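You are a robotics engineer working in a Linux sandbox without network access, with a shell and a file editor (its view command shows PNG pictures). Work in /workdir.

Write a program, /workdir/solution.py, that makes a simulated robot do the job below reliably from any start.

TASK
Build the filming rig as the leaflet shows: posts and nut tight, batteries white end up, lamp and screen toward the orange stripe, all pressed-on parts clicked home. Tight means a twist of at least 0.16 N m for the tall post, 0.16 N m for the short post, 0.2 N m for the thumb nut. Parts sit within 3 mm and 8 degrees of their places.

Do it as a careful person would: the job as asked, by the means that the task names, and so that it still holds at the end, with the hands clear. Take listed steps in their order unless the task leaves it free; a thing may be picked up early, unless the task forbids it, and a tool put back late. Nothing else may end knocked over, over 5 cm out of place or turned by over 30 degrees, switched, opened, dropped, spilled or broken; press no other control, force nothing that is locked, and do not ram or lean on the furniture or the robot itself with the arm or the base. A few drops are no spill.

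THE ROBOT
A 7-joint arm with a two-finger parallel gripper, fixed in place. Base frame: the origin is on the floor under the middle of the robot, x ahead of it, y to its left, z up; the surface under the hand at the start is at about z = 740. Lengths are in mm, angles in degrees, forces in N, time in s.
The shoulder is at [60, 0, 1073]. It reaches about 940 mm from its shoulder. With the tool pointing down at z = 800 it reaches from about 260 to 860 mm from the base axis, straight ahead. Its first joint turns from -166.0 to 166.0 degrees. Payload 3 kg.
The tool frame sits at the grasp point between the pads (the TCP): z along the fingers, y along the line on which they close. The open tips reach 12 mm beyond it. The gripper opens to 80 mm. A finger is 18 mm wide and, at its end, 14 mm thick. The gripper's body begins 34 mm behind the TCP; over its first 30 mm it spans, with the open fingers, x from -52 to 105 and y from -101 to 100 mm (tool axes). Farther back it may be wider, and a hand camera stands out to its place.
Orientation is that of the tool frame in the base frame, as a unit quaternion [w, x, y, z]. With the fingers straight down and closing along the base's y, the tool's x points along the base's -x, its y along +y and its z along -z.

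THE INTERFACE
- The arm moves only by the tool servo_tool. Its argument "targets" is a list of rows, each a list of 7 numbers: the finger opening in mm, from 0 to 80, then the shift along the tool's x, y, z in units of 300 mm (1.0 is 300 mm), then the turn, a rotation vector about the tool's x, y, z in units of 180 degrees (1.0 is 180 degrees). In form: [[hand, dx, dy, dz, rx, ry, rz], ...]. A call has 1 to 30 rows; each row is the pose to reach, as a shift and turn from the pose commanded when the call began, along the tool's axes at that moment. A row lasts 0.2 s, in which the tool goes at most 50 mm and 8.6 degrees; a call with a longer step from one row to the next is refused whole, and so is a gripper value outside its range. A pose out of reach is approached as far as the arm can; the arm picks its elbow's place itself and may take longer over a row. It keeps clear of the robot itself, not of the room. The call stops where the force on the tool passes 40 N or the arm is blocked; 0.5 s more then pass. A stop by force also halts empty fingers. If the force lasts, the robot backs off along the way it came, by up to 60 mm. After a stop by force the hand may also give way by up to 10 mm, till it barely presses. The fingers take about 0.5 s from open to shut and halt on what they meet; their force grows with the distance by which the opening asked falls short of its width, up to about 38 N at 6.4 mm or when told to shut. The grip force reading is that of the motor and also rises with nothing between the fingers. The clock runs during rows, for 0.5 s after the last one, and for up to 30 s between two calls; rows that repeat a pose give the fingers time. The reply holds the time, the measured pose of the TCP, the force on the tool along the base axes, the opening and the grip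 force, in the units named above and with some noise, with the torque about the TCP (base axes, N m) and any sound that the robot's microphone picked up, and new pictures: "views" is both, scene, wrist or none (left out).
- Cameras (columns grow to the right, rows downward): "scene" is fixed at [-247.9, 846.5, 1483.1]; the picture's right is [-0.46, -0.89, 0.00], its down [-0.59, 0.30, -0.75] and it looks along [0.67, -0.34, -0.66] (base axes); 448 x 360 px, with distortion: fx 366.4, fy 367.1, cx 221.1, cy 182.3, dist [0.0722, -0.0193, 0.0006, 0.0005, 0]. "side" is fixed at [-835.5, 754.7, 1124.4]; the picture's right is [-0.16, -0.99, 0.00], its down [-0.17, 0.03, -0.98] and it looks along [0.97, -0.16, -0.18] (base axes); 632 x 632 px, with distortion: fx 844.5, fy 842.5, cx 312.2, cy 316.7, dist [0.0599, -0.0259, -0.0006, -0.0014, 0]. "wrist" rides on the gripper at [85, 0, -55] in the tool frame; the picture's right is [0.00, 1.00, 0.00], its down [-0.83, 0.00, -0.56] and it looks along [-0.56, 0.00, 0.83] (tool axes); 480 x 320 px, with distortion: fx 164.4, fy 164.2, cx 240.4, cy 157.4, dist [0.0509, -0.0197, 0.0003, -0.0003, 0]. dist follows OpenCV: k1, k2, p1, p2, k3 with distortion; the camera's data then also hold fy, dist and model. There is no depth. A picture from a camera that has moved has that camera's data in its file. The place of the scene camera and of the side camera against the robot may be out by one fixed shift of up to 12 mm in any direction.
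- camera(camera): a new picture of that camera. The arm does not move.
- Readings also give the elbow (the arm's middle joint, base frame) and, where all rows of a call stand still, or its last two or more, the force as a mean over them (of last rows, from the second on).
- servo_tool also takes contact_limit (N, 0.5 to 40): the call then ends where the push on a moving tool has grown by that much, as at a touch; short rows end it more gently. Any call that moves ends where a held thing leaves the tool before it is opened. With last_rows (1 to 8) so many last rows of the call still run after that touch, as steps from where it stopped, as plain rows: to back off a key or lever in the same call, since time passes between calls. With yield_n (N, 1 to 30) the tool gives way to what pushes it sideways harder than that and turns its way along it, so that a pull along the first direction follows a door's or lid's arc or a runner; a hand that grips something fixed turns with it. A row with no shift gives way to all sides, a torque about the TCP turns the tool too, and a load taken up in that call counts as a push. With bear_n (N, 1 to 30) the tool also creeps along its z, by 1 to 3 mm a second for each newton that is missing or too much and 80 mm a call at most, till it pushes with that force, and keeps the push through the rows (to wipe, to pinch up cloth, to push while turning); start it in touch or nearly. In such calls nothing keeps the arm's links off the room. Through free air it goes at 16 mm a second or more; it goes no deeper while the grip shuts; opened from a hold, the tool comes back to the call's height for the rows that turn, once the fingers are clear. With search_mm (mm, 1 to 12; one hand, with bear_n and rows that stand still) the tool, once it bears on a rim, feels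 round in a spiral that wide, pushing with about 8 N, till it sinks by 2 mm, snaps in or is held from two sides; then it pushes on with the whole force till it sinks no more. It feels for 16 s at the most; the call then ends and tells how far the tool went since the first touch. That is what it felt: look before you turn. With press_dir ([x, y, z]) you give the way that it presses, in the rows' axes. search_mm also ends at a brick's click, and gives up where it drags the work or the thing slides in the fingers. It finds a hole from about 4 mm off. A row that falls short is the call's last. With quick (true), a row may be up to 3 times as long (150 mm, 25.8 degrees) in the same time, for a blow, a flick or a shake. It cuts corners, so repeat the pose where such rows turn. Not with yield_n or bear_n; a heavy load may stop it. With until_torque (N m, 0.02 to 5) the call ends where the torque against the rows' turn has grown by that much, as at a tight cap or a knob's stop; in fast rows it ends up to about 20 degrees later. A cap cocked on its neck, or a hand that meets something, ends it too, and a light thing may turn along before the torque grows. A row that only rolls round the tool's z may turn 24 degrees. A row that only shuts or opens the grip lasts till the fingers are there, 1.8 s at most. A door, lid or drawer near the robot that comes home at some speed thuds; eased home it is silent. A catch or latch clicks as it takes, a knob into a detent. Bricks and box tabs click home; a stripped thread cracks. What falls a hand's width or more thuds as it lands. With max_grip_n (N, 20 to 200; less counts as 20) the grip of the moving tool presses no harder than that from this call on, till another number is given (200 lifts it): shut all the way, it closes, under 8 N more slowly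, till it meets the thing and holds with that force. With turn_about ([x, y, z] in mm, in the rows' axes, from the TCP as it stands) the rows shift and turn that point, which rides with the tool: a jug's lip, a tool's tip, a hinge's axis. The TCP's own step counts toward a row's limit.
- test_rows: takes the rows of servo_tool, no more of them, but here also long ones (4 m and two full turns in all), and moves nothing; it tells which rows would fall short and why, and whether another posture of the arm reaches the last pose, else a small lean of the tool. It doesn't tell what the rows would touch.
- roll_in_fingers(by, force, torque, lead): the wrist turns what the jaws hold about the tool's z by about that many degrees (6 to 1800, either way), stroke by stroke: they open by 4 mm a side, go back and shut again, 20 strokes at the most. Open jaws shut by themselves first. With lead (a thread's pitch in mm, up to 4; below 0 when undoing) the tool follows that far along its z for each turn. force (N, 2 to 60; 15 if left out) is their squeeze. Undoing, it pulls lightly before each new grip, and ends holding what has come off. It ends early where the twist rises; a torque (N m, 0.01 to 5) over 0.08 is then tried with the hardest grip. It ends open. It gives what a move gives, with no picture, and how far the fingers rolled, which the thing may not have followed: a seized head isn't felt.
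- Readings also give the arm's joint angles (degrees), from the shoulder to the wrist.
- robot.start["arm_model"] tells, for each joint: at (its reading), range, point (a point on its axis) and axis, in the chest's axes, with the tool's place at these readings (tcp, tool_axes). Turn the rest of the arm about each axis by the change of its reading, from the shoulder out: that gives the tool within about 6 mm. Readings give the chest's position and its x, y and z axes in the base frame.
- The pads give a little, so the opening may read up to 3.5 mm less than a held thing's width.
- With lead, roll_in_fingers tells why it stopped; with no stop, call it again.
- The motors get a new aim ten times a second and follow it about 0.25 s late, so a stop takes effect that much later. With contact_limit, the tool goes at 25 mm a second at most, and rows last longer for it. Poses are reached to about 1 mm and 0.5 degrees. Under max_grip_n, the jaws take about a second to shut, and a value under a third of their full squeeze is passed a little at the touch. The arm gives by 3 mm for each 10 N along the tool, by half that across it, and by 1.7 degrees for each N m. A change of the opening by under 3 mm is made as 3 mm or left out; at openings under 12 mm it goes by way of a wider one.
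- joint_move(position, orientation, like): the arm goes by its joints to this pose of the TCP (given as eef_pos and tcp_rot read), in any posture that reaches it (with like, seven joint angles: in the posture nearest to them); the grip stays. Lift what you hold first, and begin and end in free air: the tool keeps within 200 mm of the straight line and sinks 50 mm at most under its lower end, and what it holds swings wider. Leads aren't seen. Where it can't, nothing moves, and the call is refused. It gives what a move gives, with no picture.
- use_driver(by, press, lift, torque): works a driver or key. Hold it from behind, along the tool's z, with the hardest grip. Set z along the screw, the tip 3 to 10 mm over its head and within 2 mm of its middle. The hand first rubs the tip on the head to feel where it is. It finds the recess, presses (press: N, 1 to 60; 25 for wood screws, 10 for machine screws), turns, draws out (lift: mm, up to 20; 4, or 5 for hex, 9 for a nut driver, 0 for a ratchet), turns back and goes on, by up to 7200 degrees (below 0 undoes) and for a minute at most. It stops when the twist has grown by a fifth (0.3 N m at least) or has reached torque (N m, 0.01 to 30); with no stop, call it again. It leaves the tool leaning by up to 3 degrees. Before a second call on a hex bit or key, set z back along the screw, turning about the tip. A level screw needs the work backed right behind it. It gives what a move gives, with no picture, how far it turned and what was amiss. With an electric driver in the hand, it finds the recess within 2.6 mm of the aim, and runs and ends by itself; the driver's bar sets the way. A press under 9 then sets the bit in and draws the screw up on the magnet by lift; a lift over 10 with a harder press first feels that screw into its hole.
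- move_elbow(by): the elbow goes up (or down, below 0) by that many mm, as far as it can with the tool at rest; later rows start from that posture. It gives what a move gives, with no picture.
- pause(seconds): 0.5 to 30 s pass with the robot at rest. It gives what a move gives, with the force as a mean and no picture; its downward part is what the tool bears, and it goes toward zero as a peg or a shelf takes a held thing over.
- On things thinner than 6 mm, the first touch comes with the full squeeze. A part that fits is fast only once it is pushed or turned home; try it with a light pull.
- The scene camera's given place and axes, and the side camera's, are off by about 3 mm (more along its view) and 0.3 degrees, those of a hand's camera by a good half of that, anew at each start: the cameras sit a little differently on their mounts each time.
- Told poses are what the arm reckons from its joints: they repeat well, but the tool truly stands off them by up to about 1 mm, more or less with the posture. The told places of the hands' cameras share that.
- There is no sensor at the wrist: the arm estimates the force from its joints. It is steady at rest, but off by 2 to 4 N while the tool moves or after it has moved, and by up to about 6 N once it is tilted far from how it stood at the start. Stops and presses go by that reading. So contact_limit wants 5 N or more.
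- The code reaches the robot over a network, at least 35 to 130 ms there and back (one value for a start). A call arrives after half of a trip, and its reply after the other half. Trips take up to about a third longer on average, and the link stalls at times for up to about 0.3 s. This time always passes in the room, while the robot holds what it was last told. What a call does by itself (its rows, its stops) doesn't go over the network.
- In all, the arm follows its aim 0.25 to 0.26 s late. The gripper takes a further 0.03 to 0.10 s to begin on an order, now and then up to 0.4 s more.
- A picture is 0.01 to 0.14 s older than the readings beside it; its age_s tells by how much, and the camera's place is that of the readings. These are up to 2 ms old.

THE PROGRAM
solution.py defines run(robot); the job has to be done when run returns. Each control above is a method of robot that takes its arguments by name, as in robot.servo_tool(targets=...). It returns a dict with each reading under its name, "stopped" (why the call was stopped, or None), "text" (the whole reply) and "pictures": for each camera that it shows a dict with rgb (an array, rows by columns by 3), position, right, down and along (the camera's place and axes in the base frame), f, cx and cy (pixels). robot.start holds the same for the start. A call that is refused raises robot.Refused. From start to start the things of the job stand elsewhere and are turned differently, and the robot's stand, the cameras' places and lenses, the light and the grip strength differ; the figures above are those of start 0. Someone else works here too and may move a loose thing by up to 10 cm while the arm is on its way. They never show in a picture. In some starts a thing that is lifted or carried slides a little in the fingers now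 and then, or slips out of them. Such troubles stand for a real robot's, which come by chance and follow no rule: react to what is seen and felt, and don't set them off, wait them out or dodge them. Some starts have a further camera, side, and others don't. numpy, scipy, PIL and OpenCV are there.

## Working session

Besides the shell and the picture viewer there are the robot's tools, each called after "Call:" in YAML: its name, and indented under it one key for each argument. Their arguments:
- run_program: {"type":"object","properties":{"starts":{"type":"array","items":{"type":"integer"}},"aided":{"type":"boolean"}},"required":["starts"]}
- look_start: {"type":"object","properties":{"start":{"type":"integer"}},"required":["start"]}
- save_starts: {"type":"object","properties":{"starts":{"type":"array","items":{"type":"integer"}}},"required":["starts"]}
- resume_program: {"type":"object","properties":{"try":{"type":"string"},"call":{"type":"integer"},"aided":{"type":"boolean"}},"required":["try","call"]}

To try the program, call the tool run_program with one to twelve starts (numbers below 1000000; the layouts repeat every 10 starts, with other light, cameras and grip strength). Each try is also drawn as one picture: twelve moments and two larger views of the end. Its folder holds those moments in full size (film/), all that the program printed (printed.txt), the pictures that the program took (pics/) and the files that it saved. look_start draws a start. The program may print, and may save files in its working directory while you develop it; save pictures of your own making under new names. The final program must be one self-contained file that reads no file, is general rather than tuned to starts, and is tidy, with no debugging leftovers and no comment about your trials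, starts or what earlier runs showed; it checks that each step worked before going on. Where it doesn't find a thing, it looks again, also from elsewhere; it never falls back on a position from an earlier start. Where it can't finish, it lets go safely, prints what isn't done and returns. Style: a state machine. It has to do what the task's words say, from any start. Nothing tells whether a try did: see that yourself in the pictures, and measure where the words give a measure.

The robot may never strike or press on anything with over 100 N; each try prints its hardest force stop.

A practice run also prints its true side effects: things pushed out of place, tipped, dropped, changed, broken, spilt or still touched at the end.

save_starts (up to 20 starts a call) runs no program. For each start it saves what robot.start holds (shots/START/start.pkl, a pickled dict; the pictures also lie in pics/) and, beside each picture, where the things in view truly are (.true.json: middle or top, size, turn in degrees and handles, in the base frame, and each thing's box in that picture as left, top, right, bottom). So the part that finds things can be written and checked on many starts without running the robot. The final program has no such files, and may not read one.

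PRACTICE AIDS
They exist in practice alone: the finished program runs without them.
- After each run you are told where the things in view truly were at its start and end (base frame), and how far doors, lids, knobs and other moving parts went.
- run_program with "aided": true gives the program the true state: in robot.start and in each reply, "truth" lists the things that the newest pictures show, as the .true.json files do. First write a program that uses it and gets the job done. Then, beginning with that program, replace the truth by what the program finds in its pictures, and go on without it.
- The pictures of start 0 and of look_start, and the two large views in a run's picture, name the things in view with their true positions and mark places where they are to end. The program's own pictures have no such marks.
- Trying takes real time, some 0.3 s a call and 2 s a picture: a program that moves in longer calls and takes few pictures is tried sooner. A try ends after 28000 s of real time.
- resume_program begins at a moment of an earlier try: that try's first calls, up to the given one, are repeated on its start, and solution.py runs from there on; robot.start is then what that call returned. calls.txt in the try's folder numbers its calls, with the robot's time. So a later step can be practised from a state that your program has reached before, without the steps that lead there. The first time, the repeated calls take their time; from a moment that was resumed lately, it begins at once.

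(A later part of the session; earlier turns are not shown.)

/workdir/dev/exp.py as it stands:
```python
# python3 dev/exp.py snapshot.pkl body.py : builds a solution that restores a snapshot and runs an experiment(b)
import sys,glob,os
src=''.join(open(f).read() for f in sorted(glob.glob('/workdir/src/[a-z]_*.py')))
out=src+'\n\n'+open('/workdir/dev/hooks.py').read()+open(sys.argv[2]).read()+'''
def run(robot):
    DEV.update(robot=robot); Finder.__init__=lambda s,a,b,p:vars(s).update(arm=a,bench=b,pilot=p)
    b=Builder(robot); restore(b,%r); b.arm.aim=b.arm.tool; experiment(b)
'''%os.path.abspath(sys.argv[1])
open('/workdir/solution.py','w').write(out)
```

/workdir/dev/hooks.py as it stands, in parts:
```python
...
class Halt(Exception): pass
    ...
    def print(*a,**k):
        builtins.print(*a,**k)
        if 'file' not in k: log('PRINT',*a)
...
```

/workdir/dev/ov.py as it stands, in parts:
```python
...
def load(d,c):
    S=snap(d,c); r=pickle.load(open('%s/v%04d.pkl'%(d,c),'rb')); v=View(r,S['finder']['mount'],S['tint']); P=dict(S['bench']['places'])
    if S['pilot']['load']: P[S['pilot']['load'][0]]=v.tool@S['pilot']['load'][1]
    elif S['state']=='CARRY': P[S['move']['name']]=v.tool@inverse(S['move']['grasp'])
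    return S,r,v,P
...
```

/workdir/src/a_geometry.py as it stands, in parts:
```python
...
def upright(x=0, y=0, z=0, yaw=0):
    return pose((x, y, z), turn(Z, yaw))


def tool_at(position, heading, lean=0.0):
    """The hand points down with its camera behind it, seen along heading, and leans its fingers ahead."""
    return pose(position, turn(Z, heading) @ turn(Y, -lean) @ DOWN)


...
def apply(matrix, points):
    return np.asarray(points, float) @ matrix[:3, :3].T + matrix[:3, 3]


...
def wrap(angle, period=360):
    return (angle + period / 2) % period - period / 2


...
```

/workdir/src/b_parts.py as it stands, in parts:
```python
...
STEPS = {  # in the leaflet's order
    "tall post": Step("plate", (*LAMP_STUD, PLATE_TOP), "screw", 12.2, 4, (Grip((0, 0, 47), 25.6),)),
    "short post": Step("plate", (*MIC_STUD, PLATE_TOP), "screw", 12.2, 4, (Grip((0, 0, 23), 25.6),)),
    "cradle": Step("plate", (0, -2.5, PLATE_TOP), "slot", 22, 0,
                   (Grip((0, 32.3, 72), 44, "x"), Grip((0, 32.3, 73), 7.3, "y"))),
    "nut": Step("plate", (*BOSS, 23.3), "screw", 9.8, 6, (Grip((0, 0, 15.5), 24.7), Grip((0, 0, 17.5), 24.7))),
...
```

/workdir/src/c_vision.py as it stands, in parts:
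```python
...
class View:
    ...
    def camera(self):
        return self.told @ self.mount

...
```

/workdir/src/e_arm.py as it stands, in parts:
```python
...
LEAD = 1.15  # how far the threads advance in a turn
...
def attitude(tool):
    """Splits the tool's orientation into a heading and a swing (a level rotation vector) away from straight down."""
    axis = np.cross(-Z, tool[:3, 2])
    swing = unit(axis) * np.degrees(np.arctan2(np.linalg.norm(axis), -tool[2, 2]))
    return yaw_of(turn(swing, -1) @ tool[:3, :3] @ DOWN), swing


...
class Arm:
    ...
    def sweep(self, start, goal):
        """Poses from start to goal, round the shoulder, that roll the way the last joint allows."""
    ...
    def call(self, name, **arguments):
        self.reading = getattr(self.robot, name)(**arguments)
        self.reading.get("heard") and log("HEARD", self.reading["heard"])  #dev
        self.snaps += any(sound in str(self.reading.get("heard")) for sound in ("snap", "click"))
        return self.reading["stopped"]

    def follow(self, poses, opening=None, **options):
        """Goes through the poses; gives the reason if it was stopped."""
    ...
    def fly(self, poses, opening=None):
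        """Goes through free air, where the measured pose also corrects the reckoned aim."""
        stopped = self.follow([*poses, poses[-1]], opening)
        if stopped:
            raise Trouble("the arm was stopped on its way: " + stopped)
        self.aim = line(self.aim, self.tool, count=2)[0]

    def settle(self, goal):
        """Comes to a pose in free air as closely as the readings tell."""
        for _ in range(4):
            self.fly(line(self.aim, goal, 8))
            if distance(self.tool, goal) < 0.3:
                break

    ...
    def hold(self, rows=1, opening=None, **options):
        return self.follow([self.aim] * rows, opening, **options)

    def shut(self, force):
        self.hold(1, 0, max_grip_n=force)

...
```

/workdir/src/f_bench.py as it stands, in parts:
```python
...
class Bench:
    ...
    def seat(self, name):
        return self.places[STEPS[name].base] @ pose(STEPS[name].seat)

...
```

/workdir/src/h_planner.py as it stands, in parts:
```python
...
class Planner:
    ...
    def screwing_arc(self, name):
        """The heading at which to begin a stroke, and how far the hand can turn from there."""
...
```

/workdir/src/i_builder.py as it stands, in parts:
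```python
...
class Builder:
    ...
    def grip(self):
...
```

```bash
cd /workdir; grep -v "search \|== PLAN" runs/030_start7/log.txt | cut -c1-170
```

```text
#35 mount [ 1.4   0.4  -3.19] table 739.46
#35 mount [ 1.74  1.15 -2.64] table 740.01
#35 MOVE MOUNT tall post (0, 0, 47) lean 0 {}
#37 refit tall post s0.40 n182 c0.93 d(0.6 -0.4 -0.0|-0.0 0.0 -0.0) ERR(2.0 0.2 0.4)
#42 gripped 25.1 [ 0.5  0.1 -0.3] [-0. -2. -0.]
#43 held tall post s0.44 n98 c0.98 d(-0.4 0.4 0.4|0.0 4.0 -0.0) nominal ERR(2.0 0.3 -0.6)
#46 held tall post s0.67 n97 c0.97 d(0.3 0.4 -0.7|-0.1 1.2 -0.0) nominal ERR(1.5 0.6 -0.6)
#46 SLID tall post ERR(1.3 0.5 0.5 t0/3)
#46 refit plate s0.68 n178 c0.90 d(-0.2 -0.2 -0.0|-0.0 0.0 -0.0) ERR(0.2 -0.2 1.0 y-0.2)
#52 lowered [-0.5  0.3 13.1] [-1. -0.  1.]
#53 searched [1.3 0.4 4.8] [-2. -1.  5.] stopped in row 5: it sank and bears again, or is held from two sides; 
#71 wound 1082 [-0.1 -0.1  0.5] [-2. -0. -1.] 2 the twist at the wrist rose to
#83 tighten [0.35 0.25 0.32 0.34 0.54 0.49 0.53 0.41] 34.0
#90 refit plate s0.57 n528 c0.95 d(-0.2 0.3 -0.0|-0.0 0.0 -0.1) ERR(0.0 0.1 1.0 y-0.3)
#90 CHECK tall post s0.49 n293 c0.90 d(-0.4 0.3 -0.5|0.0 -0.0 0.0) ERR(0.6 0.4 -0.9)
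#90 MOVE MOUNT short post (0, 0, 23) lean 15 {'lean': 5}
#92 refit short post s0.56 n155 c0.97 d(-0.3 0.2 0.0|-0.0 -0.0 -0.0) ERR(-0.3 0.4 -0.1)
#98 gripped 25.5 [ 0.1 -0.2 -0.1] [-1.  0. -1.]
#99 held short post s0.49 n88 c0.98 d(0.0 0.7 -0.3|0.1 -1.4 0.0) nominal ERR(-0.3 -0.8 -0.1)
#102 held short post s0.48 n86 c0.90 d(-1.8 0.2 0.5|0.0 1.2 0.0) nominal ERR(-0.2 -0.3 -0.4)
#102 SLID short post ERR(1.4 -0.8 -1.6 t0/3)
#102 refit plate s0.72 n183 c0.76 d(0.4 0.5 -0.0|0.0 0.0 0.1) ERR(0.4 0.6 1.0 y-0.2)
#108 lowered [ 0.3 -1.3  2.8] [ 3. -6. -1.]
#133 wound 1082 [-0.3  0.1  0.8] [-1.  0.  0.] 2 the twist at the wrist rose to
#147 tighten [0.39 0.36 0.37 0.4  0.37 0.25 0.28 0.26] 34.0
#154 refit plate s0.61 n788 c0.76 d(0.2 0.0 -0.0|0.0 0.0 0.1) ERR(-0.4 -0.4 1.0 y-0.1)
#154 CHECK short post s0.52 n273 c0.94 d(-0.1 -0.0 -0.3|0.0 -0.0 -0.0) ERR(0.7 -0.3 -0.2)
#154 MOVE MOUNT cradle (0, 32.3, 72) lean 0 {}
#156 refit cradle s0.79 n284 c0.82 d(0.4 0.2 -0.0|-0.0 0.0 0.2) ERR(1.3 0.1 -0.3 y-0.5)
#162 gripped 43.7 [ 0.1  0.3 -0.2] [-0.  0.  1.]
#163 held cradle s0.70 n252 c0.85 d(-0.4 0.4 0.1|0.2 0.1 -0.3) nominal ERR(1.1 -0.5 -0.1 y-0.3)
#166 held cradle s0.58 n252 c0.90 d(0.0 0.3 0.1|0.2 -0.1 -0.1) nominal ERR(1.0 -0.0 0.3 y-0.1 t1/0)
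#166 refit plate s0.62 n575 c0.89 d(-0.1 -0.2 -0.0|-0.0 -0.0 -0.0) ERR(-0.6 -0.6 1.0 y-0.1)
#171 lowered [0.1 0.  0.2] [-1. -1.  1.]
#177 refit plate s0.60 n1402 c0.90 d(0.0 -0.1 -0.0|-0.0 -0.0 -0.0) ERR(-0.5 -0.6 1.0 y-0.1)
#177 CHECK cradle s0.55 n591 c0.84 d(0.1 -0.2 -0.3|0.0 -0.0 0.2) ERR(0.1 0.3 -0.4 y0.1)
#177 MOVE MOUNT nut (0, 0, 17.5) lean 0 {}
#179 refit nut s0.63 n72 c0.52 d(-0.7 0.3 -0.0|0.0 0.0 -0.0) ERR(0.6 0.1 0.1)
#184 gripped 23.9 [0.  0.2 0.1] [-2. -0.  1.]
#185 held nut s0.81 n32 c0.62 d(-0.3 0.2 -0.2|-0.0 -1.3 -0.0) nominal ERR(0.6 -0.8 -0.9)
#188 held nut s0.97 n29 c0.59 d(-1.0 0.0 0.2|0.0 -0.6 0.0) nominal ERR(0.6 -0.5 -0.5)
#188 refit plate s0.43 n510 c0.87 d(-0.4 -0.2 0.0|-0.0 -0.0 -0.1) ERR(-0.9 -0.9 1.0 y-0.3)
#194 lowered [-0.3  0.   5.6] [ 0. -1.  1.]
#259 wound 2170 [ 0.1  0.1 -0.2] [-1. -0.  0.] 2 the twist at the wrist rose to
#270 tighten [0.12 0.21 0.27 0.23 0.2  0.18 0.16 0.29] 33.8
#273 wound 2221 [0.3 0.4 1. ] [-2. -1.  1.] 2 the twist at the wrist rose to
#287 tighten [0.25 0.39 0.39 0.37 0.19 0.24 0.28 0.22] 34.4
#295 refit plate s0.61 n1671 c0.84 d(-0.2 0.6 -0.0|-0.0 -0.0 0.1) ERR(-0.1 -0.3 1.0 y-0.2)
#295 CHECK nut s0.75 n89 c0.56 d(0.3 0.7 -2.2|-0.0 0.0 -0.0) ERR(1.0 -0.5 -1.7)
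#295 MOVE MOUNT lamp (0, 4.3, 56) lean 0 {}
#297 refit lamp s0.06 n219 c0.56 d(-2.8 -2.4 -0.0|-0.0 -0.0 3.0) ERR(-33.7 -57.2 0.6 y4.5)
#301 refit lamp s0.08 n615 c0.26 d(-1.7 -2.5 -0.0|0.0 0.0 -2.8) ERR(-32.6 -57.3 0.6 y-1.4)
#307 MOVE MOUNT lamp (0, 4.3, 56) lean 0 {'reach': 2}
#309 refit lamp s0.84 n233 c0.74 d(-0.1 0.3 -0.0|-0.0 -0.0 -0.0) ERR(0.3 0.3 0.6 y-0.6)
#315 gripped 39.9 [ 0.3 -0.3 -0.8] [-2. -0. -0.]
#316 held lamp s0.85 n130 c0.81 d(0.3 -0.0 -0.1|0.2 0.1 0.0) nominal ERR(0.5 0.2 -0.4 y-0.5)
#319 held lamp s0.82 n130 c0.86 d(0.5 -0.2 -0.2|0.1 -0.1 -0.1) nominal ERR(-0.5 0.8 0.2 y-0.5)
#319 refit plate s0.88 n70 c0.98 d(-0.3 -0.4 0.0|-0.0 0.0 0.0) ERR(-0.4 -0.6 1.0 y-0.2)
#324 lowered [-0.4 -0.1  1.8] [-2.  1.  1.]
#325 pressed 3.0 1.5 [-3.  1.  9.] None
#326 pressed 5.0 1.5 [-3.  1. 12.] None
#327 pressed 7.0 1.4 [-4.  0. 16.] None
#328 HEARD snap
#328 pressed 9.0 0.3 [-5.  1. 18.] snap
#335 refit plate s0.60 n1287 c0.77 d(0.0 0.9 0.0|0.0 0.0 -0.2) ERR(-0.4 0.2 1.0 y-0.4)
#335 CHECK lamp s0.71 n805 c0.78 d(0.2 -0.3 1.0|0.0 -0.0 -0.2) ERR(0.6 -0.1 0.3 y-0.5)
#335 MOVE MOUNT holder (0, 0, 32) lean 0 {}
#337 refit holder s0.82 n132 c0.89 d(0.5 -0.1 0.0|-0.0 -0.0 0.0) ERR(0.9 0.0 0.6)
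#343 gripped 30.0 [-0.2  0.1 -0.4] [-2. -1. -0.]
#344 held holder s0.60 n79 c0.89 d(-0.0 0.5 -0.2|-0.2 -0.3 0.0) nominal ERR(-0.0 -0.8 -0.4 t1/0)
#347 held holder s0.71 n79 c0.96 d(-0.3 0.5 -0.6|-0.2 0.2 0.0) nominal ERR(0.3 -0.8 -0.7)
#347 refit plate s0.56 n705 c0.76 d(0.2 -0.3 -0.0|-0.0 -0.0 0.4) ERR(-0.2 -0.1 1.0 y-0.0)
#350 lowered [-0.5 -1.1  7. ] [-2. -2.  4.]
#351 pressed 3.0 4.2 [-6. -1. 15.] None
#352 HEARD snap
#352 pressed 5.0 0.5 [-4. -0. 11.] snap
#359 refit plate s0.65 n1280 c0.78 d(-0.1 0.1 0.0|-0.0 0.0 -0.1) ERR(-0.3 0.0 1.0 y-0.1)
#359 CHECK holder s0.94 n240 c0.99 d(0.1 -0.2 1.1|-0.0 -0.0 0.0) ERR(-0.1 -0.1 0.4)
#359 MOVE MOUNT left battery (0, 0, 49) lean 0 {'lamp': 4}
#361 refit block s0.51 n454 c0.77 d(0.4 0.9 0.0|-0.0 0.0 0.1) ERR(0.7 0.3 -0.1 y0.3)
#365 gripped 12.9 [-0.  -0.1 -0.1] [-2.  0.  1.]
#366 held left battery s0.32 n48 c0.45 d(-0.7 0.1 0.2|-0.0 2.0 0.0) nominal ERR(0.1 -1.0 -0.5 t2/0)
#369 held left battery s0.92 n46 c0.58 d(-0.7 -0.1 -0.0|0.1 -0.9 0.0) nominal ERR(0.3 0.2 -0.5 t1/0)
#369 SLID left battery ERR(1.5 0.6 -0.3 t1/3)
#369 refit plate s0.55 n843 c0.77 d(-0.2 0.2 0.0|0.0 0.0 -0.5) ERR(-0.5 0.2 1.0 y-0.5)
#369 refit lamp s0.62 n409 c0.78 d(0.1 0.1 0.0|-0.0 0.0 0.2) ERR(1.1 0.0 -0.7 y-0.5)
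#375 lowered [ 0.4  0.6 38.3] [-0. -2.  1.]
#376 searched [1.1 0.2 2.3] [-1. -0.  7.] stopped in row 5: it sank and bears again, or is held from two sides; 
#383 refit plate s0.59 n1087 c0.75 d(-0.1 -0.1 0.0|0.0 0.0 0.1) ERR(-0.6 0.1 1.0 y-0.5)
#383 CHECK left battery s0.90 n67 c0.53 d(-0.6 0.5 0.3|-0.0 -0.0 0.0) ERR(0.2 0.5 -0.5)
#383 MOVE MOUNT right battery (0, 0, 49) lean 0 {'lamp': 4}
#385 refit block s0.61 n540 c0.83 d(0.2 0.3 0.0|0.0 0.0 0.1) ERR(0.9 0.6 -0.1 y0.4)
#391 gripped 12.9 [-0.7  0.  -0.4] [-1. -1. -0.]
#392 held right battery s0.38 n48 c0.49 d(-0.8 0.1 0.4|-0.0 0.7 0.0) nominal ERR(0.3 -0.2 -0.5 t1/0)
#395 held right battery s0.87 n48 c0.56 d(-1.0 0.0 0.1|0.0 -0.7 0.0) nominal ERR(0.9 -0.1 -0.3 t1/0)
#395 refit plate s0.60 n806 c0.76 d(0.0 -0.1 0.0|-0.0 -0.0 0.1) ERR(-0.5 0.1 1.0 y-0.4)
#395 refit lamp s0.70 n409 c0.75 d(0.1 0.2 0.0|-0.0 -0.0 0.0) ERR(0.8 0.1 -0.7 y-0.3)
#400 lowered [0.  0.  2.3] [-3. -2.  1.]
#406 refit plate s0.58 n1399 c0.73 d(0.1 0.0 0.0|0.0 0.0 -0.0) ERR(-0.4 0.1 1.0 y-0.4)
#406 CHECK right battery s0.90 n67 c0.53 d(-0.3 0.3 0.5|-0.0 -0.0 0.0) ERR(0.9 0.3 -0.3)
#406 MOVE MOUNT filter (0, 0, 84) lean 0 {'itself': 4, 'lamp': 3}
#408 refit block s0.52 n719 c0.72 d(-0.7 -0.2 -0.0|-0.0 -0.0 -0.2) ERR(0.2 0.4 -0.1 y0.1)
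#412 gripped 25.5 [ 0.3 -0.4 -0.5] [-2.  1.  1.]
#413 held filter s0.51 n110 c0.88 d(-1.1 0.5 0.4|-0.3 0.0 -0.1) nominal ERR(0.3 -0.9 0.0 y0.5)
#416 held filter s0.87 n110 c1.00 d(-0.4 0.5 0.5|-0.4 -0.1 -0.1) nominal ERR(0.6 -0.9 -0.2 y-0.2)
#416 refit plate s0.60 n914 c0.82 d(0.5 -0.7 0.0|-0.0 0.0 0.1) ERR(0.1 -0.6 1.0 y-0.3)
#416 refit lamp s0.57 n289 c0.84 d(0.2 0.0 0.0|-0.0 0.0 -0.1) ERR(1.3 -0.6 -0.7 y-0.3)
#421 lowered [-0.1 -0.4  0.4] [-1.  1.  4.]
#427 refit plate s0.53 n1482 c0.75 d(-0.4 0.8 0.0|0.0 -0.0 -0.1) ERR(-0.4 0.2 1.0 y-0.4)
#427 CHECK filter s0.61 n180 c0.91 d(-1.6 0.0 -1.0|-0.0 -0.0 0.0) ERR(0.9 0.9 -1.3 y-0.3)
#427 MOVE MOUNT cover (0, 0, 17.5) lean 0 {}
#429 refit cover s0.56 n128 c0.51 d(-0.4 -0.8 0.0|0.0 0.0 -0.4) ERR(0.4 -0.9 -0.1 y-0.9)
#435 gripped 59.3 [-0.7  0.3  0.1] [-1. -0. -0.]
#436 held cover s0.82 n84 c0.30 d(1.5 0.1 -1.5|0.1 -1.3 -0.1) nominal ERR(0.6 -0.6 -0.1 y-1.0)
#439 held cover s0.75 n84 c0.30 d(-0.0 0.0 0.1|0.0 -5.7 -0.0) nominal ERR(0.7 -0.4 -0.5 y-0.1)
#439 SLID cover ERR(3.0 -0.4 -2.1 y-0.1 t0/4)
#439 refit plate s0.53 n1027 c0.79 d(0.0 -0.5 -0.0|-0.0 -0.0 0.2) ERR(-0.3 -0.3 1.0 y-0.2)
#439 refit lamp s0.44 n365 c0.70 d(0.1 0.0 -0.0|-0.0 -0.0 0.1) ERR(0.8 -0.2 -0.7 y-0.0)
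#445 lowered [ 0.5 -0.7 10.1] [ 1. -1.  1.]
#446 searched [ 2.1 -3.5  1.2] [-1. -0.  6.] stopped in row 5: it sank and bears again, or is held from two sides; 
#448 pressed 3.0 -0.8 [-2. -1.  8.] None
#449 pressed 5.0 -0.8 [-4. -2. 12.] None
#450 pressed 7.0 -0.9 [-3. -1. 12.] None
#451 pressed 9.0 -0.9 [-6. -2. 19.] None
#452 pressed 11.0 -0.9 [-6. -2. 20.] None
#453 pressed 13.0 -0.9 [-8. -3. 24.] None
#454 pressed 15.0 -1.0 [-9. -4. 27.] None
#455 pressed 17.0 -1.7 [-10.  -4.  29.] None
#456 PRINT cover, press: the cover did not click
#456 == RECOVER cover real 553s sim 1114
#456 PRINT halted
```

```bash
cd /workdir; grep -v "search " runs/030_start1/log.txt | cut -c1-170 | awk '/wound/{n++; if(n>14) next} /tighten/{m++; if(m>14) next} {print}'
```

```text
#37 mount [ 0.26  0.68 -2.29] table 739.67
#37 mount [ 0.57  1.17 -2.07] table 741.05
#37 == PLAN tall post real 57s sim 77
#37 MOVE DRAG plate (-135, 10.5, 28) lean 30 {'itself': 4, 'lean': 5, 'way': 5, 'spin': 8}
#39 refit plate s0.79 n133 c0.82 d(0.1 -1.5 -0.0|-0.0 0.0 -0.2) ERR(-1.0 -0.6 2.0 y0.1)
#42 gripped 7.2 [ 0.3 -0.  -0.2] [1. 1. 1.]
#43 slid None [-1. 11.  2.] 7.3
#50 refit plate s0.76 n591 c0.85 d(-1.9 4.5 -0.0|-0.0 -0.0 -1.5) ERR(-0.4 0.9 2.0 y-0.2)
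#50 == PLAN tall post real 71s sim 125
#50 MOVE MOUNT tall post (0, 0, 47) lean 8 {'lean': 3}
#52 refit tall post s0.45 n186 c0.93 d(0.1 0.6 0.0|-0.0 -0.0 0.0) ERR(-0.6 1.5 1.4)
#58 gripped 25.4 [ 0.6 -0.1 -0. ] [1. 0. 2.]
#59 held tall post s0.56 n96 c0.98 d(2.2 0.4 -1.4|0.0 2.3 -0.0) nominal ERR(-0.5 1.5 0.5)
#62 held tall post s0.65 n96 c0.96 d(-0.1 0.5 -0.1|-0.0 1.3 0.0) nominal ERR(0.4 2.1 0.4)
#62 SLID tall post ERR(1.3 4.7 -0.4)
#62 refit plate s0.72 n144 c0.90 d(-0.1 -0.5 -0.0|-0.0 -0.0 -0.2) ERR(-0.5 0.5 2.0 y-0.4)
#68 lowered [-0.   0.2 11. ] [-1. -1.  2.]
#69 searched [-0.3  3.9  2.6] [-1. -1.  7.] stopped in row 5: it sank and bears again, or is held from two sides; 
#95 wound 1091 [-0.4 -0.5  0.6] [-0.  0.  2.] 2 the twist at the wrist rose to
#109 tighten [0.35 0.26 0.31 0.32 0.65 0.75 0.64 0.5 ] 36.8
#116 refit plate s0.63 n590 c0.95 d(-0.0 0.4 0.0|0.0 0.0 0.2) ERR(-0.5 0.9 2.0 y-0.2)
#116 CHECK tall post s0.51 n312 c0.89 d(-0.0 -0.0 -0.0|-0.0 0.0 0.0) ERR(-0.8 1.4 0.6)
#116 == PLAN short post real 140s sim 298
#116 MOVE MOUNT short post (0, 0, 23) lean 0 {}
#118 refit short post s0.62 n169 c1.00 d(-0.2 -0.1 0.0|0.0 -0.0 -0.0) ERR(-0.7 0.6 0.9)
#124 gripped 24.9 [-0.1  0.1 -0.3] [0. 0. 2.]
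#125 held short post s0.62 n75 c0.96 d(-1.7 0.7 0.1|0.1 3.4 -0.0) nominal ERR(0.2 -0.3 0.9)
#128 held short post s0.55 n83 c0.95 d(-1.3 0.7 -0.1|0.1 2.7 -0.0) nominal ERR(0.2 0.6 1.3 t1/0)
#128 refit plate s0.55 n204 c0.74 d(-0.1 0.4 -0.0|-0.0 0.0 0.1) ERR(-0.7 1.3 2.0 y-0.2)
#135 lowered [ 0.8 -0.5  3.6] [-0. -3. -1.]
#152 wound 1081 [ 0.1 -0.5  0.9] [-1. -1.  2.] 2 the twist at the wrist rose to
#163 tighten [0.43 0.34 0.41 0.36 0.35 0.3  0.33 0.25] 34.1
#170 refit plate s0.61 n782 c0.77 d(0.0 0.0 -0.0|0.0 0.0 0.1) ERR(-0.6 0.3 2.0 y-0.1)
#170 CHECK short post s0.52 n275 c0.98 d(-0.1 0.4 -1.0|0.0 -0.0 -0.0) ERR(0.2 1.8 0.2)
#170 == PLAN cradle real 209s sim 453
#170 MOVE MOUNT cradle (0, 32.3, 73) lean 15 {'lean': 5}
#172 refit cradle s0.86 n299 c0.65 d(0.2 -0.2 -0.0|-0.0 -0.0 0.2) ERR(-1.1 0.9 0.7 y0.3)
#178 gripped 7.6 [0.5 0.1 0.3] [-1. -1.  3.]
#179 held cradle s0.82 n246 c0.66 d(-0.4 0.5 -0.2|-0.0 0.6 -0.0) nominal ERR(-0.3 1.0 0.8 y0.2)
#182 held cradle s0.68 n245 c0.78 d(0.1 0.2 -0.4|0.1 0.2 -0.1) nominal ERR(-1.3 1.1 0.5 y-0.0)
#182 refit plate s0.77 n106 c0.82 d(-0.1 -0.9 0.0|0.0 0.0 -0.1) ERR(-0.8 -0.6 2.0 y-0.2)
#184 lowered [-0.5  0.3 -0.3] [-1.  2.  4.]
#190 refit plate s0.63 n1401 c0.89 d(0.4 0.6 -0.0|0.0 0.0 0.1) ERR(-0.3 0.1 2.0 y-0.1)
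#190 CHECK cradle s0.64 n546 c0.83 d(-0.1 -0.1 -0.7|0.0 0.0 -0.4) ERR(-0.1 0.7 0.2 y-0.5)
#190 == PLAN nut real 221s sim 485
#190 MOVE MOUNT nut (0, 0, 15.5) lean 0 {'table': 3}
#192 refit nut s0.81 n72 c0.72 d(0.1 -0.1 -0.0|-0.0 0.0 0.0) ERR(-0.1 1.1 1.1)
#196 gripped 24.0 [ 0.7 -0.5  0.5] [-1.  1.  2.]
#197 held nut s0.87 n30 c0.98 d(-0.7 0.1 0.2|-0.0 -1.7 -0.0) nominal ERR(0.3 0.8 0.1)
#200 held nut s0.78 n29 c0.60 d(0.2 0.1 0.1|-0.0 -0.2 -0.0) nominal ERR(-1.1 -0.2 1.1)
#200 refit plate s0.44 n464 c0.89 d(0.2 -0.5 -0.0|0.0 0.0 -0.3) ERR(-0.1 -0.4 2.0 y-0.4)
#206 lowered [0.1 0.6 5.7] [-4. -4.  3.]
#275 wound 2200 [0.2 0.  0.8] [-1. -0.  0.] 2 the twist at the wrist rose to
#286 tighten [ 0.05 -0.01  0.05  0.04 -0.02  0.12  0.17  0.25] 32.6
#289 wound 2232 [-0.1 -0.4  0.7] [-2.  2. -0.] 2 the twist at the wrist rose to
#300 tighten [ 0.13  0.1   0.14  0.06 -0.01  0.02  0.03  0.17] 31.6
#315 tighten [0.16 0.19 0.26 0.06 0.12 0.17 0.08 0.12] 29.2
#318 wound 2335 [0.3 0.  0.7] [-0.  1.  2.] 2 the twist at the wrist rose to
#332 tighten [ 0.12  0.14  0.03  0.07  0.   -0.11 -0.02  0.08] 30.0
#335 wound 2372 [-0.2 -0.5  0.9] [-2. -0.  1.] 2 the twist at the wrist rose to
#349 tighten [ 0.01  0.11  0.05 -0.01  0.04  0.07  0.02  0.06] 30.3
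#352 wound 2409 [ 0.2 -0.4  0.2] [-1.  1.  0.] 2 the twist at the wrist rose to
#366 tighten [ 0.16  0.24  0.01  0.15  0.06  0.03 -0.09  0.06] 31.4
#369 wound 2446 [-0.  -0.3  0.1] [-1.  1.  0.] 2 the twist at the wrist rose to
#380 tighten [ 0.1   0.14  0.19  0.08  0.12 -0.01  0.08  0.22] 31.6
#383 wound 2483 [0.3 0.1 0.1] [-1.  1.  1.] 2 the twist at the wrist rose to
#397 tighten [ 0.14  0.12  0.05  0.02  0.1   0.1  -0.01 -0.03] 30.6
#400 wound 2545 [-0.2 -0.2  0.2] [-2.  2.  1.] 2 the twist at the wrist rose to
#414 tighten [ 0.05  0.07  0.   -0.08  0.06  0.01  0.1  -0.09] 31.3
#417 wound 2582 [0.1 0.  0.4] [-1.  0.  1.] 2 the twist at the wrist rose to
#431 tighten [ 0.11  0.2  -0.04 -0.05 -0.01 -0.09  0.18 -0.04] 31.0
#445 tighten [0.16 0.28 0.25 0.23 0.14 0.16 0.02 0.  ] 31.7
#448 wound 2670 [0.2 0.1 0.7] [-2.  0. -1.] 2 the twist at the wrist rose to
#462 tighten [ 0.12  0.03  0.1   0.01  0.11  0.1   0.02 -0.04] 31.7
#479 wound 2777 [-0.2 -0.4  0.4] [-1. -0.  0.] 2 the twist at the wrist rose to
#495 wound 2819 [0.5 0.3 0.9] [-1.  0.  1.] 2 the twist at the wrist rose to
#623 PRINT nut, screw: the nut does not get tight
#623 == RECOVER nut real 652s sim 1430
#623 PRINT halted
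```

```bash
cd /workdir; ls runs/030_start1/s0[12]*; sed -n '270,292p' runs/030_start1/calls.txt | cut -c1-220; python3 - <<'E'
import pickle
r=pickle.load(open('/workdir/runs/030_start1/v0200.pkl','rb')); print(r['text']); print([t for t in r['truth'] if 'nut' in t['name']]); print(r.keys())
E
```

```text
runs/030_start1/s0112_CHECK.pkl
runs/030_start1/s0116_APPROACH.pkl
runs/030_start1/s0116_PLAN.pkl
runs/030_start1/s0118_GRIP.pkl
runs/030_start1/s0124_CARRY.pkl
runs/030_start1/s0127_ALIGN.pkl
runs/030_start1/s0128_INSERT.pkl
runs/030_start1/s0135_RELEASE.pkl
runs/030_start1/s0136_SCREW.pkl
runs/030_start1/s0166_CHECK.pkl
runs/030_start1/s0170_APPROACH.pkl
runs/030_start1/s0170_PLAN.pkl
runs/030_start1/s0172_GRIP.pkl
runs/030_start1/s0178_CARRY.pkl
runs/030_start1/s0181_ALIGN.pkl
runs/030_start1/s0182_INSERT.pkl
runs/030_start1/s0184_RELEASE.pkl
runs/030_start1/s0186_CHECK.pkl
runs/030_start1/s0190_APPROACH.pkl
runs/030_start1/s0190_PLAN.pkl
runs/030_start1/s0192_GRIP.pkl
runs/030_start1/s0196_CARRY.pkl
runs/030_start1/s0199_ALIGN.pkl
runs/030_start1/s0200_INSERT.pkl
runs/030_start1/s0206_RELEASE.pkl
runs/030_start1/s0207_SCREW.pkl
270 814.3 s servo_tool
271 821.2 s roll_in_fingers
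272 823.8 s servo_tool
273 830.7 s roll_in_fingers
274 833.3 s servo_tool
275 845.2 s roll_in_fingers
276 846.4 s servo_tool
277 847.4 s servo_tool
278 848.7 s servo_tool
279 849.5 s servo_tool
280 850.3 s servo_tool
281 851.0 s servo_tool
282 851.8 s servo_tool
283 852.6 s servo_tool
284 853.4 s servo_tool
285 854.1 s servo_tool
286 854.9 s servo_tool
287 855.9 s servo_tool
288 857.3 s servo_tool
289 869.3 s roll_in_fingers
290 870.7 s servo_tool
291 871.7 s servo_tool
292 872.9 s servo_tool
taken
[{'name': 'thumb nut', 'centre': [487.0, 574.0, 792.0], 'size': [25.0, 25.0, 19.0], 'yaw': -75.0, 'tilt': 0, 'foot_top_z': [783.0, 802.0]}]
dict_keys(['stopped', 'text', 'time', 'eef_pos', 'tcp_rot', 'contact_force', 'moment', 'width', 'gripper_force', 'joint angles', 'elbow', "joints allow a turn about the tool's z of", 'chest position', 'chest axes', 'truth', 'pictures', 'taken'])
```

```bash
cd /workdir; cat > /tmp/body.py <<'E'

def experiment(b):
    arm=b.arm; grip=STEPS['nut'].grips[0]; heading,arc=b.planner.screwing_arc('nut'); point=apply(b.bench.seat('nut'),grip.point)
    def yaw():
        r=arm.robot.camera(camera='wrist'); t=[t for t in r['truth'] if 'nut' in t['name']]; return t and (t[0]['yaw'],t[0]['foot_top_z'],t[0]['tilt'])
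    print('arc',arc,yaw())
    def back():
        arm.fly(arm.sweep(arm.aim,tool_at(point,heading)),grip.opening); arm.settle(tool_at(point,heading))
    for tq in (0.22,0.22,0.3,0.4):
        arm.call('roll_in_fingers',by=float(arc),force=30,torque=tq,lead=LEAD); arm.aim,arm.opening=arm.tool,min(arm.width,80)
        print(tq,arm.reading['stopped'],arm.reading['fingers rolled'],yaw()); 
        if tq==0.3: print(arm.reading['text'])
        back()
    for force,sign in ((35,1),(200,1),(200,-1)):
        arm.shut(force); arm.hold(3); print('shut',arm.width,arm.reading['gripper_force'],arm.reading['moment'],yaw())
        for k in range(8):
            arm.follow([arm.aim@upright(yaw=2*sign)]); m=[arm.reading['moment'][2]]
            for j in range(2): arm.hold(2); m.append(arm.reading['moment'][2])
            print(sign,k,m,'lag %.2f'%wrap(attitude(arm.tool)[0]-attitude(arm.aim)[0]),arm.reading['gripper_force'],arm.force.round(),yaw() if k%2 else '')
        arm.hold(1,grip.opening); back()
E
python3 dev/exp.py runs/030_start1/s0207_SCREW.pkl /tmp/body.py
```

```text
(no output)
```

Call:
resume_program:
  try: "030_start1"
  call: 274
  aided: true

```text
start 1: the program ran to its end; ended at 984 s after 131 calls; force stops 0; side effects: none; picture: runs/031_start1/film.png
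truly, at the start (base frame, mm): rig plate middle [515.0, 620.0, 757.0], turned -61.0 degrees; phone cradle middle [151.0, 801.0, 788.0], turned -86.0 degrees; smartphone middle [813.0, 439.0, 781.0], turned -51.0 degrees; microphone middle [772.0, 342.0, 795.0], turned -51.0 degrees; lamp filter middle [775.0, 409.0, 790.0], turned -51.0 degrees; battery middle [703.0, 427.0, 770.0], turned -51.0 degrees; battery middle [734.0, 388.0, 770.0], turned -51.0 degrees; tall post middle [252.0, 750.0, 776.0], turned 121.0 degrees; short post middle [422.0, 368.0, 764.0], turned 156.0 degrees; thumb nut middle [331.0, 487.0, 749.0], turned 156.0 degrees; video lamp middle [378.0, 834.0, 777.0], turned -52.0 degrees; battery cover middle [201.0, 653.0, 749.0], turned -44.0 degrees; top clamp middle [431.0, 498.0, 751.0], turned -63.0 degrees; microphone holder middle [605.0, 401.0, 762.0], turned -29.0 degrees; windscreen middle [710.0, 293.0, 762.0], turned -10.0 degrees
truly, at the end (base frame, mm): rig plate middle [503.0, 586.0, 757.0], turned -50.0 degrees; phone cradle middle [501.0, 584.0, 799.0], turned -50.0 degrees; smartphone middle [813.0, 439.0, 781.0], turned -51.0 degrees; microphone middle [772.0, 342.0, 795.0], turned -51.0 degrees; lamp filter middle [775.0, 409.0, 790.0], turned -51.0 degrees; battery middle [703.0, 427.0, 770.0], turned -51.0 degrees; battery middle [734.0, 388.0, 770.0], turned -51.0 degrees; tall post middle [424.0, 696.0, 788.0], turned 101.0 degrees; short post middle [597.0, 489.0, 775.0], turned 150.0 degrees; thumb nut middle [486.0, 572.0, 772.0], turned -90.0 degrees; video lamp middle [378.0, 834.0, 777.0], turned -52.0 degrees; battery cover middle [201.0, 653.0, 749.0], turned -44.0 degrees; top clamp middle [431.0, 498.0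, 751.0], turned -63.0 degrees; microphone holder middle [605.0, 401.0, 762.0], turned -29.0 degrees; windscreen middle [710.0, 293.0, 762.0], turned -10.0 degrees; leaflet middle [645.0, 794.0, 873.0], turned -45.0 degrees
 0)
0.22 the twist at the wrist rose to the torque asked for 2.0 (-87.0, [763.0, 782.0], 0)
0.3 the twist at the wrist rose to the torque asked for 18.0 (-87.0, [763.0, 782.0], 0)
time: 881.4
eef_pos: [486.2, 572.3, 780.5]
tcp_rot: [0.0, 0.911, 0.412, 0.0]
contact_force: [-0.4, 0.7, 0.1]
mean force: [-0.24, 0.82, 0.07]
moment: [-0.02, 0.01, -0.09]
width: 38.0
gripper_force: 0.0
joint angles: [26.5, 58.9, 34.8, 82.2, -38.8, 51.2, -155.6]
elbow: [312.2, 178.9, 1178.0]
chest position: [-0.3, 0.2, 1072.9]
chest axes: [[1.0, 0.0, 0.0], [0.0, 1.0, 0.0], [0.0, 0.0, 1.0]]
fingers rolled: 18.0
strokes: 2
stopped: the twist at the wrist rose to the torque asked for
0.4 None 66.0 (-91.0, [763.0, 782.0], 0)
shut 24.2 32.2 [0.04, -0.35, -0.06] (-91.0, [763.0, 782.0], 0)
1 0 [0.17, 0.07, 0.09] lag 0.30 32.2 [-1.  1.  0.] 
1 1 [0.13, -0.01, 0.0] lag 0.14 31.6 [-2.  1.  1.] (-91.0, [763.0, 782.0], 0)
1 2 [0.1, 0.0, 0.05] lag 0.07 32.1 [-2.  1.  1.] 
1 3 [0.13, 0.0, 0.16] lag 0.07 31.6 [-2.  1.  1.] (-91.0, [763.0, 782.0], 0)
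1 4 [0.12, 0.15, -0.03] lag 0.07 31.1 [-2.  1.  1.] 
1 5 [0.23, 0.24, 0.06] lag -0.04 30.4 [-1.  1.  2.] (-91.0, [763.0, 782.0], 0)
1 6 [0.05, -0.05, -0.06] lag 0.01 30.4 [-1.  0.  1.] 
1 7 [-0.04, -0.18, -0.06] lag 0.07 28.9 [-1.  0.  1.] (-91.0, [763.0, 782.0], 0)
shut 24.1 44.1 [0.01, -0.31, -0.13] (-91.0, [763.0, 782.0], 0)
1 0 [0.19, -0.04, -0.06] lag 0.30 44.1 [-3.  1.  2.] 
1 1 [0.05, -0.12, -0.05] lag 0.24 43.5 [-2. -0.  2.] (-91.0, [763.0, 782.0], 0)
1 2 [0.03, -0.08, 0.08] lag 0.17 43.9 [-2. -1.  1.] 
1 3 [0.13, -0.07, 0.2] lag 0.07 43.7 [-2. -1.  2.] (-91.0, [763.0, 782.0], 0)
1 4 [0.18, -0.04, -0.04] lag 0.07 43.8 [-2. -1.  1.] 
1 5 [0.1, 0.02, 0.05] lag -0.04 44.3 [-1. -1.  0.] (-92.0, [763.0, 782.0], 0)
1 6 [0.06, 0.0, -0.16] lag 0.27 43.7 [-1. -1.  0.] 
1 7 [-0.08, -0.06, -0.12] lag 0.07 44.1 [-1. -1.  1.] (-92.0, [763.0, 782.0], 0)
shut 24.1 44.2 [-0.27, -0.44, 0.14] (-92.0, [763.0, 782.0], 0)
-1 0 [-0.36, -0.08, -0.16] lag -0.06 44.6 [-3. -1.  1.] 
-1 1 [-0.25, -0.07, 0.0] lag 0.07 44.2 [-3. -0.  2.] (-91.0, [763.0, 782.0], 0)
-1 2 [-0.28, -0.05, -0.04] lag 0.11 44.1 [-2.  0.  2.] 
-1 3 [-0.25, -0.06, -0.05] lag -0.01 44.3 [-2.  0.  2.] (-91.0, [763.0, 782.0], 0)
-1 4 [-0.32, -0.21, 0.02] lag 0.10 43.5 [-2.  0.  2.] 
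-1 5 [-0.21, -0.14, -0.04] lag 0.05 43.9 [-2.  0.  2.] (-91.0, [763.0, 782.0], 0)
-1 6 [-0.25, -0.08, -0.03] lag 0.00 43.7 [-3. -2.  3.] 
-1 7 [-0.52, -0.45, -0.39] lag -0.86 43.9 [-3. -3.  3.] (-90.0, [763.0, 782.0], 0)
```

```bash
cd /workdir; head -5 runs/031_start1/printed.txt | cut -c1-200
```

```text
arc 66.0 (-73.0, [763.0, 782.0], 0)
0.22 the twist at the wrist rose to the torque asked for 11.0 (-86.0, [763.0, 782.0], 0)
0.22 the twist at the wrist rose to the torque asked for 2.0 (-87.0, [763.0, 782.0], 0)
0.3 the twist at the wrist rose to the torque asked for 18.0 (-87.0, [763.0, 782.0], 0)
time: 881.4
```

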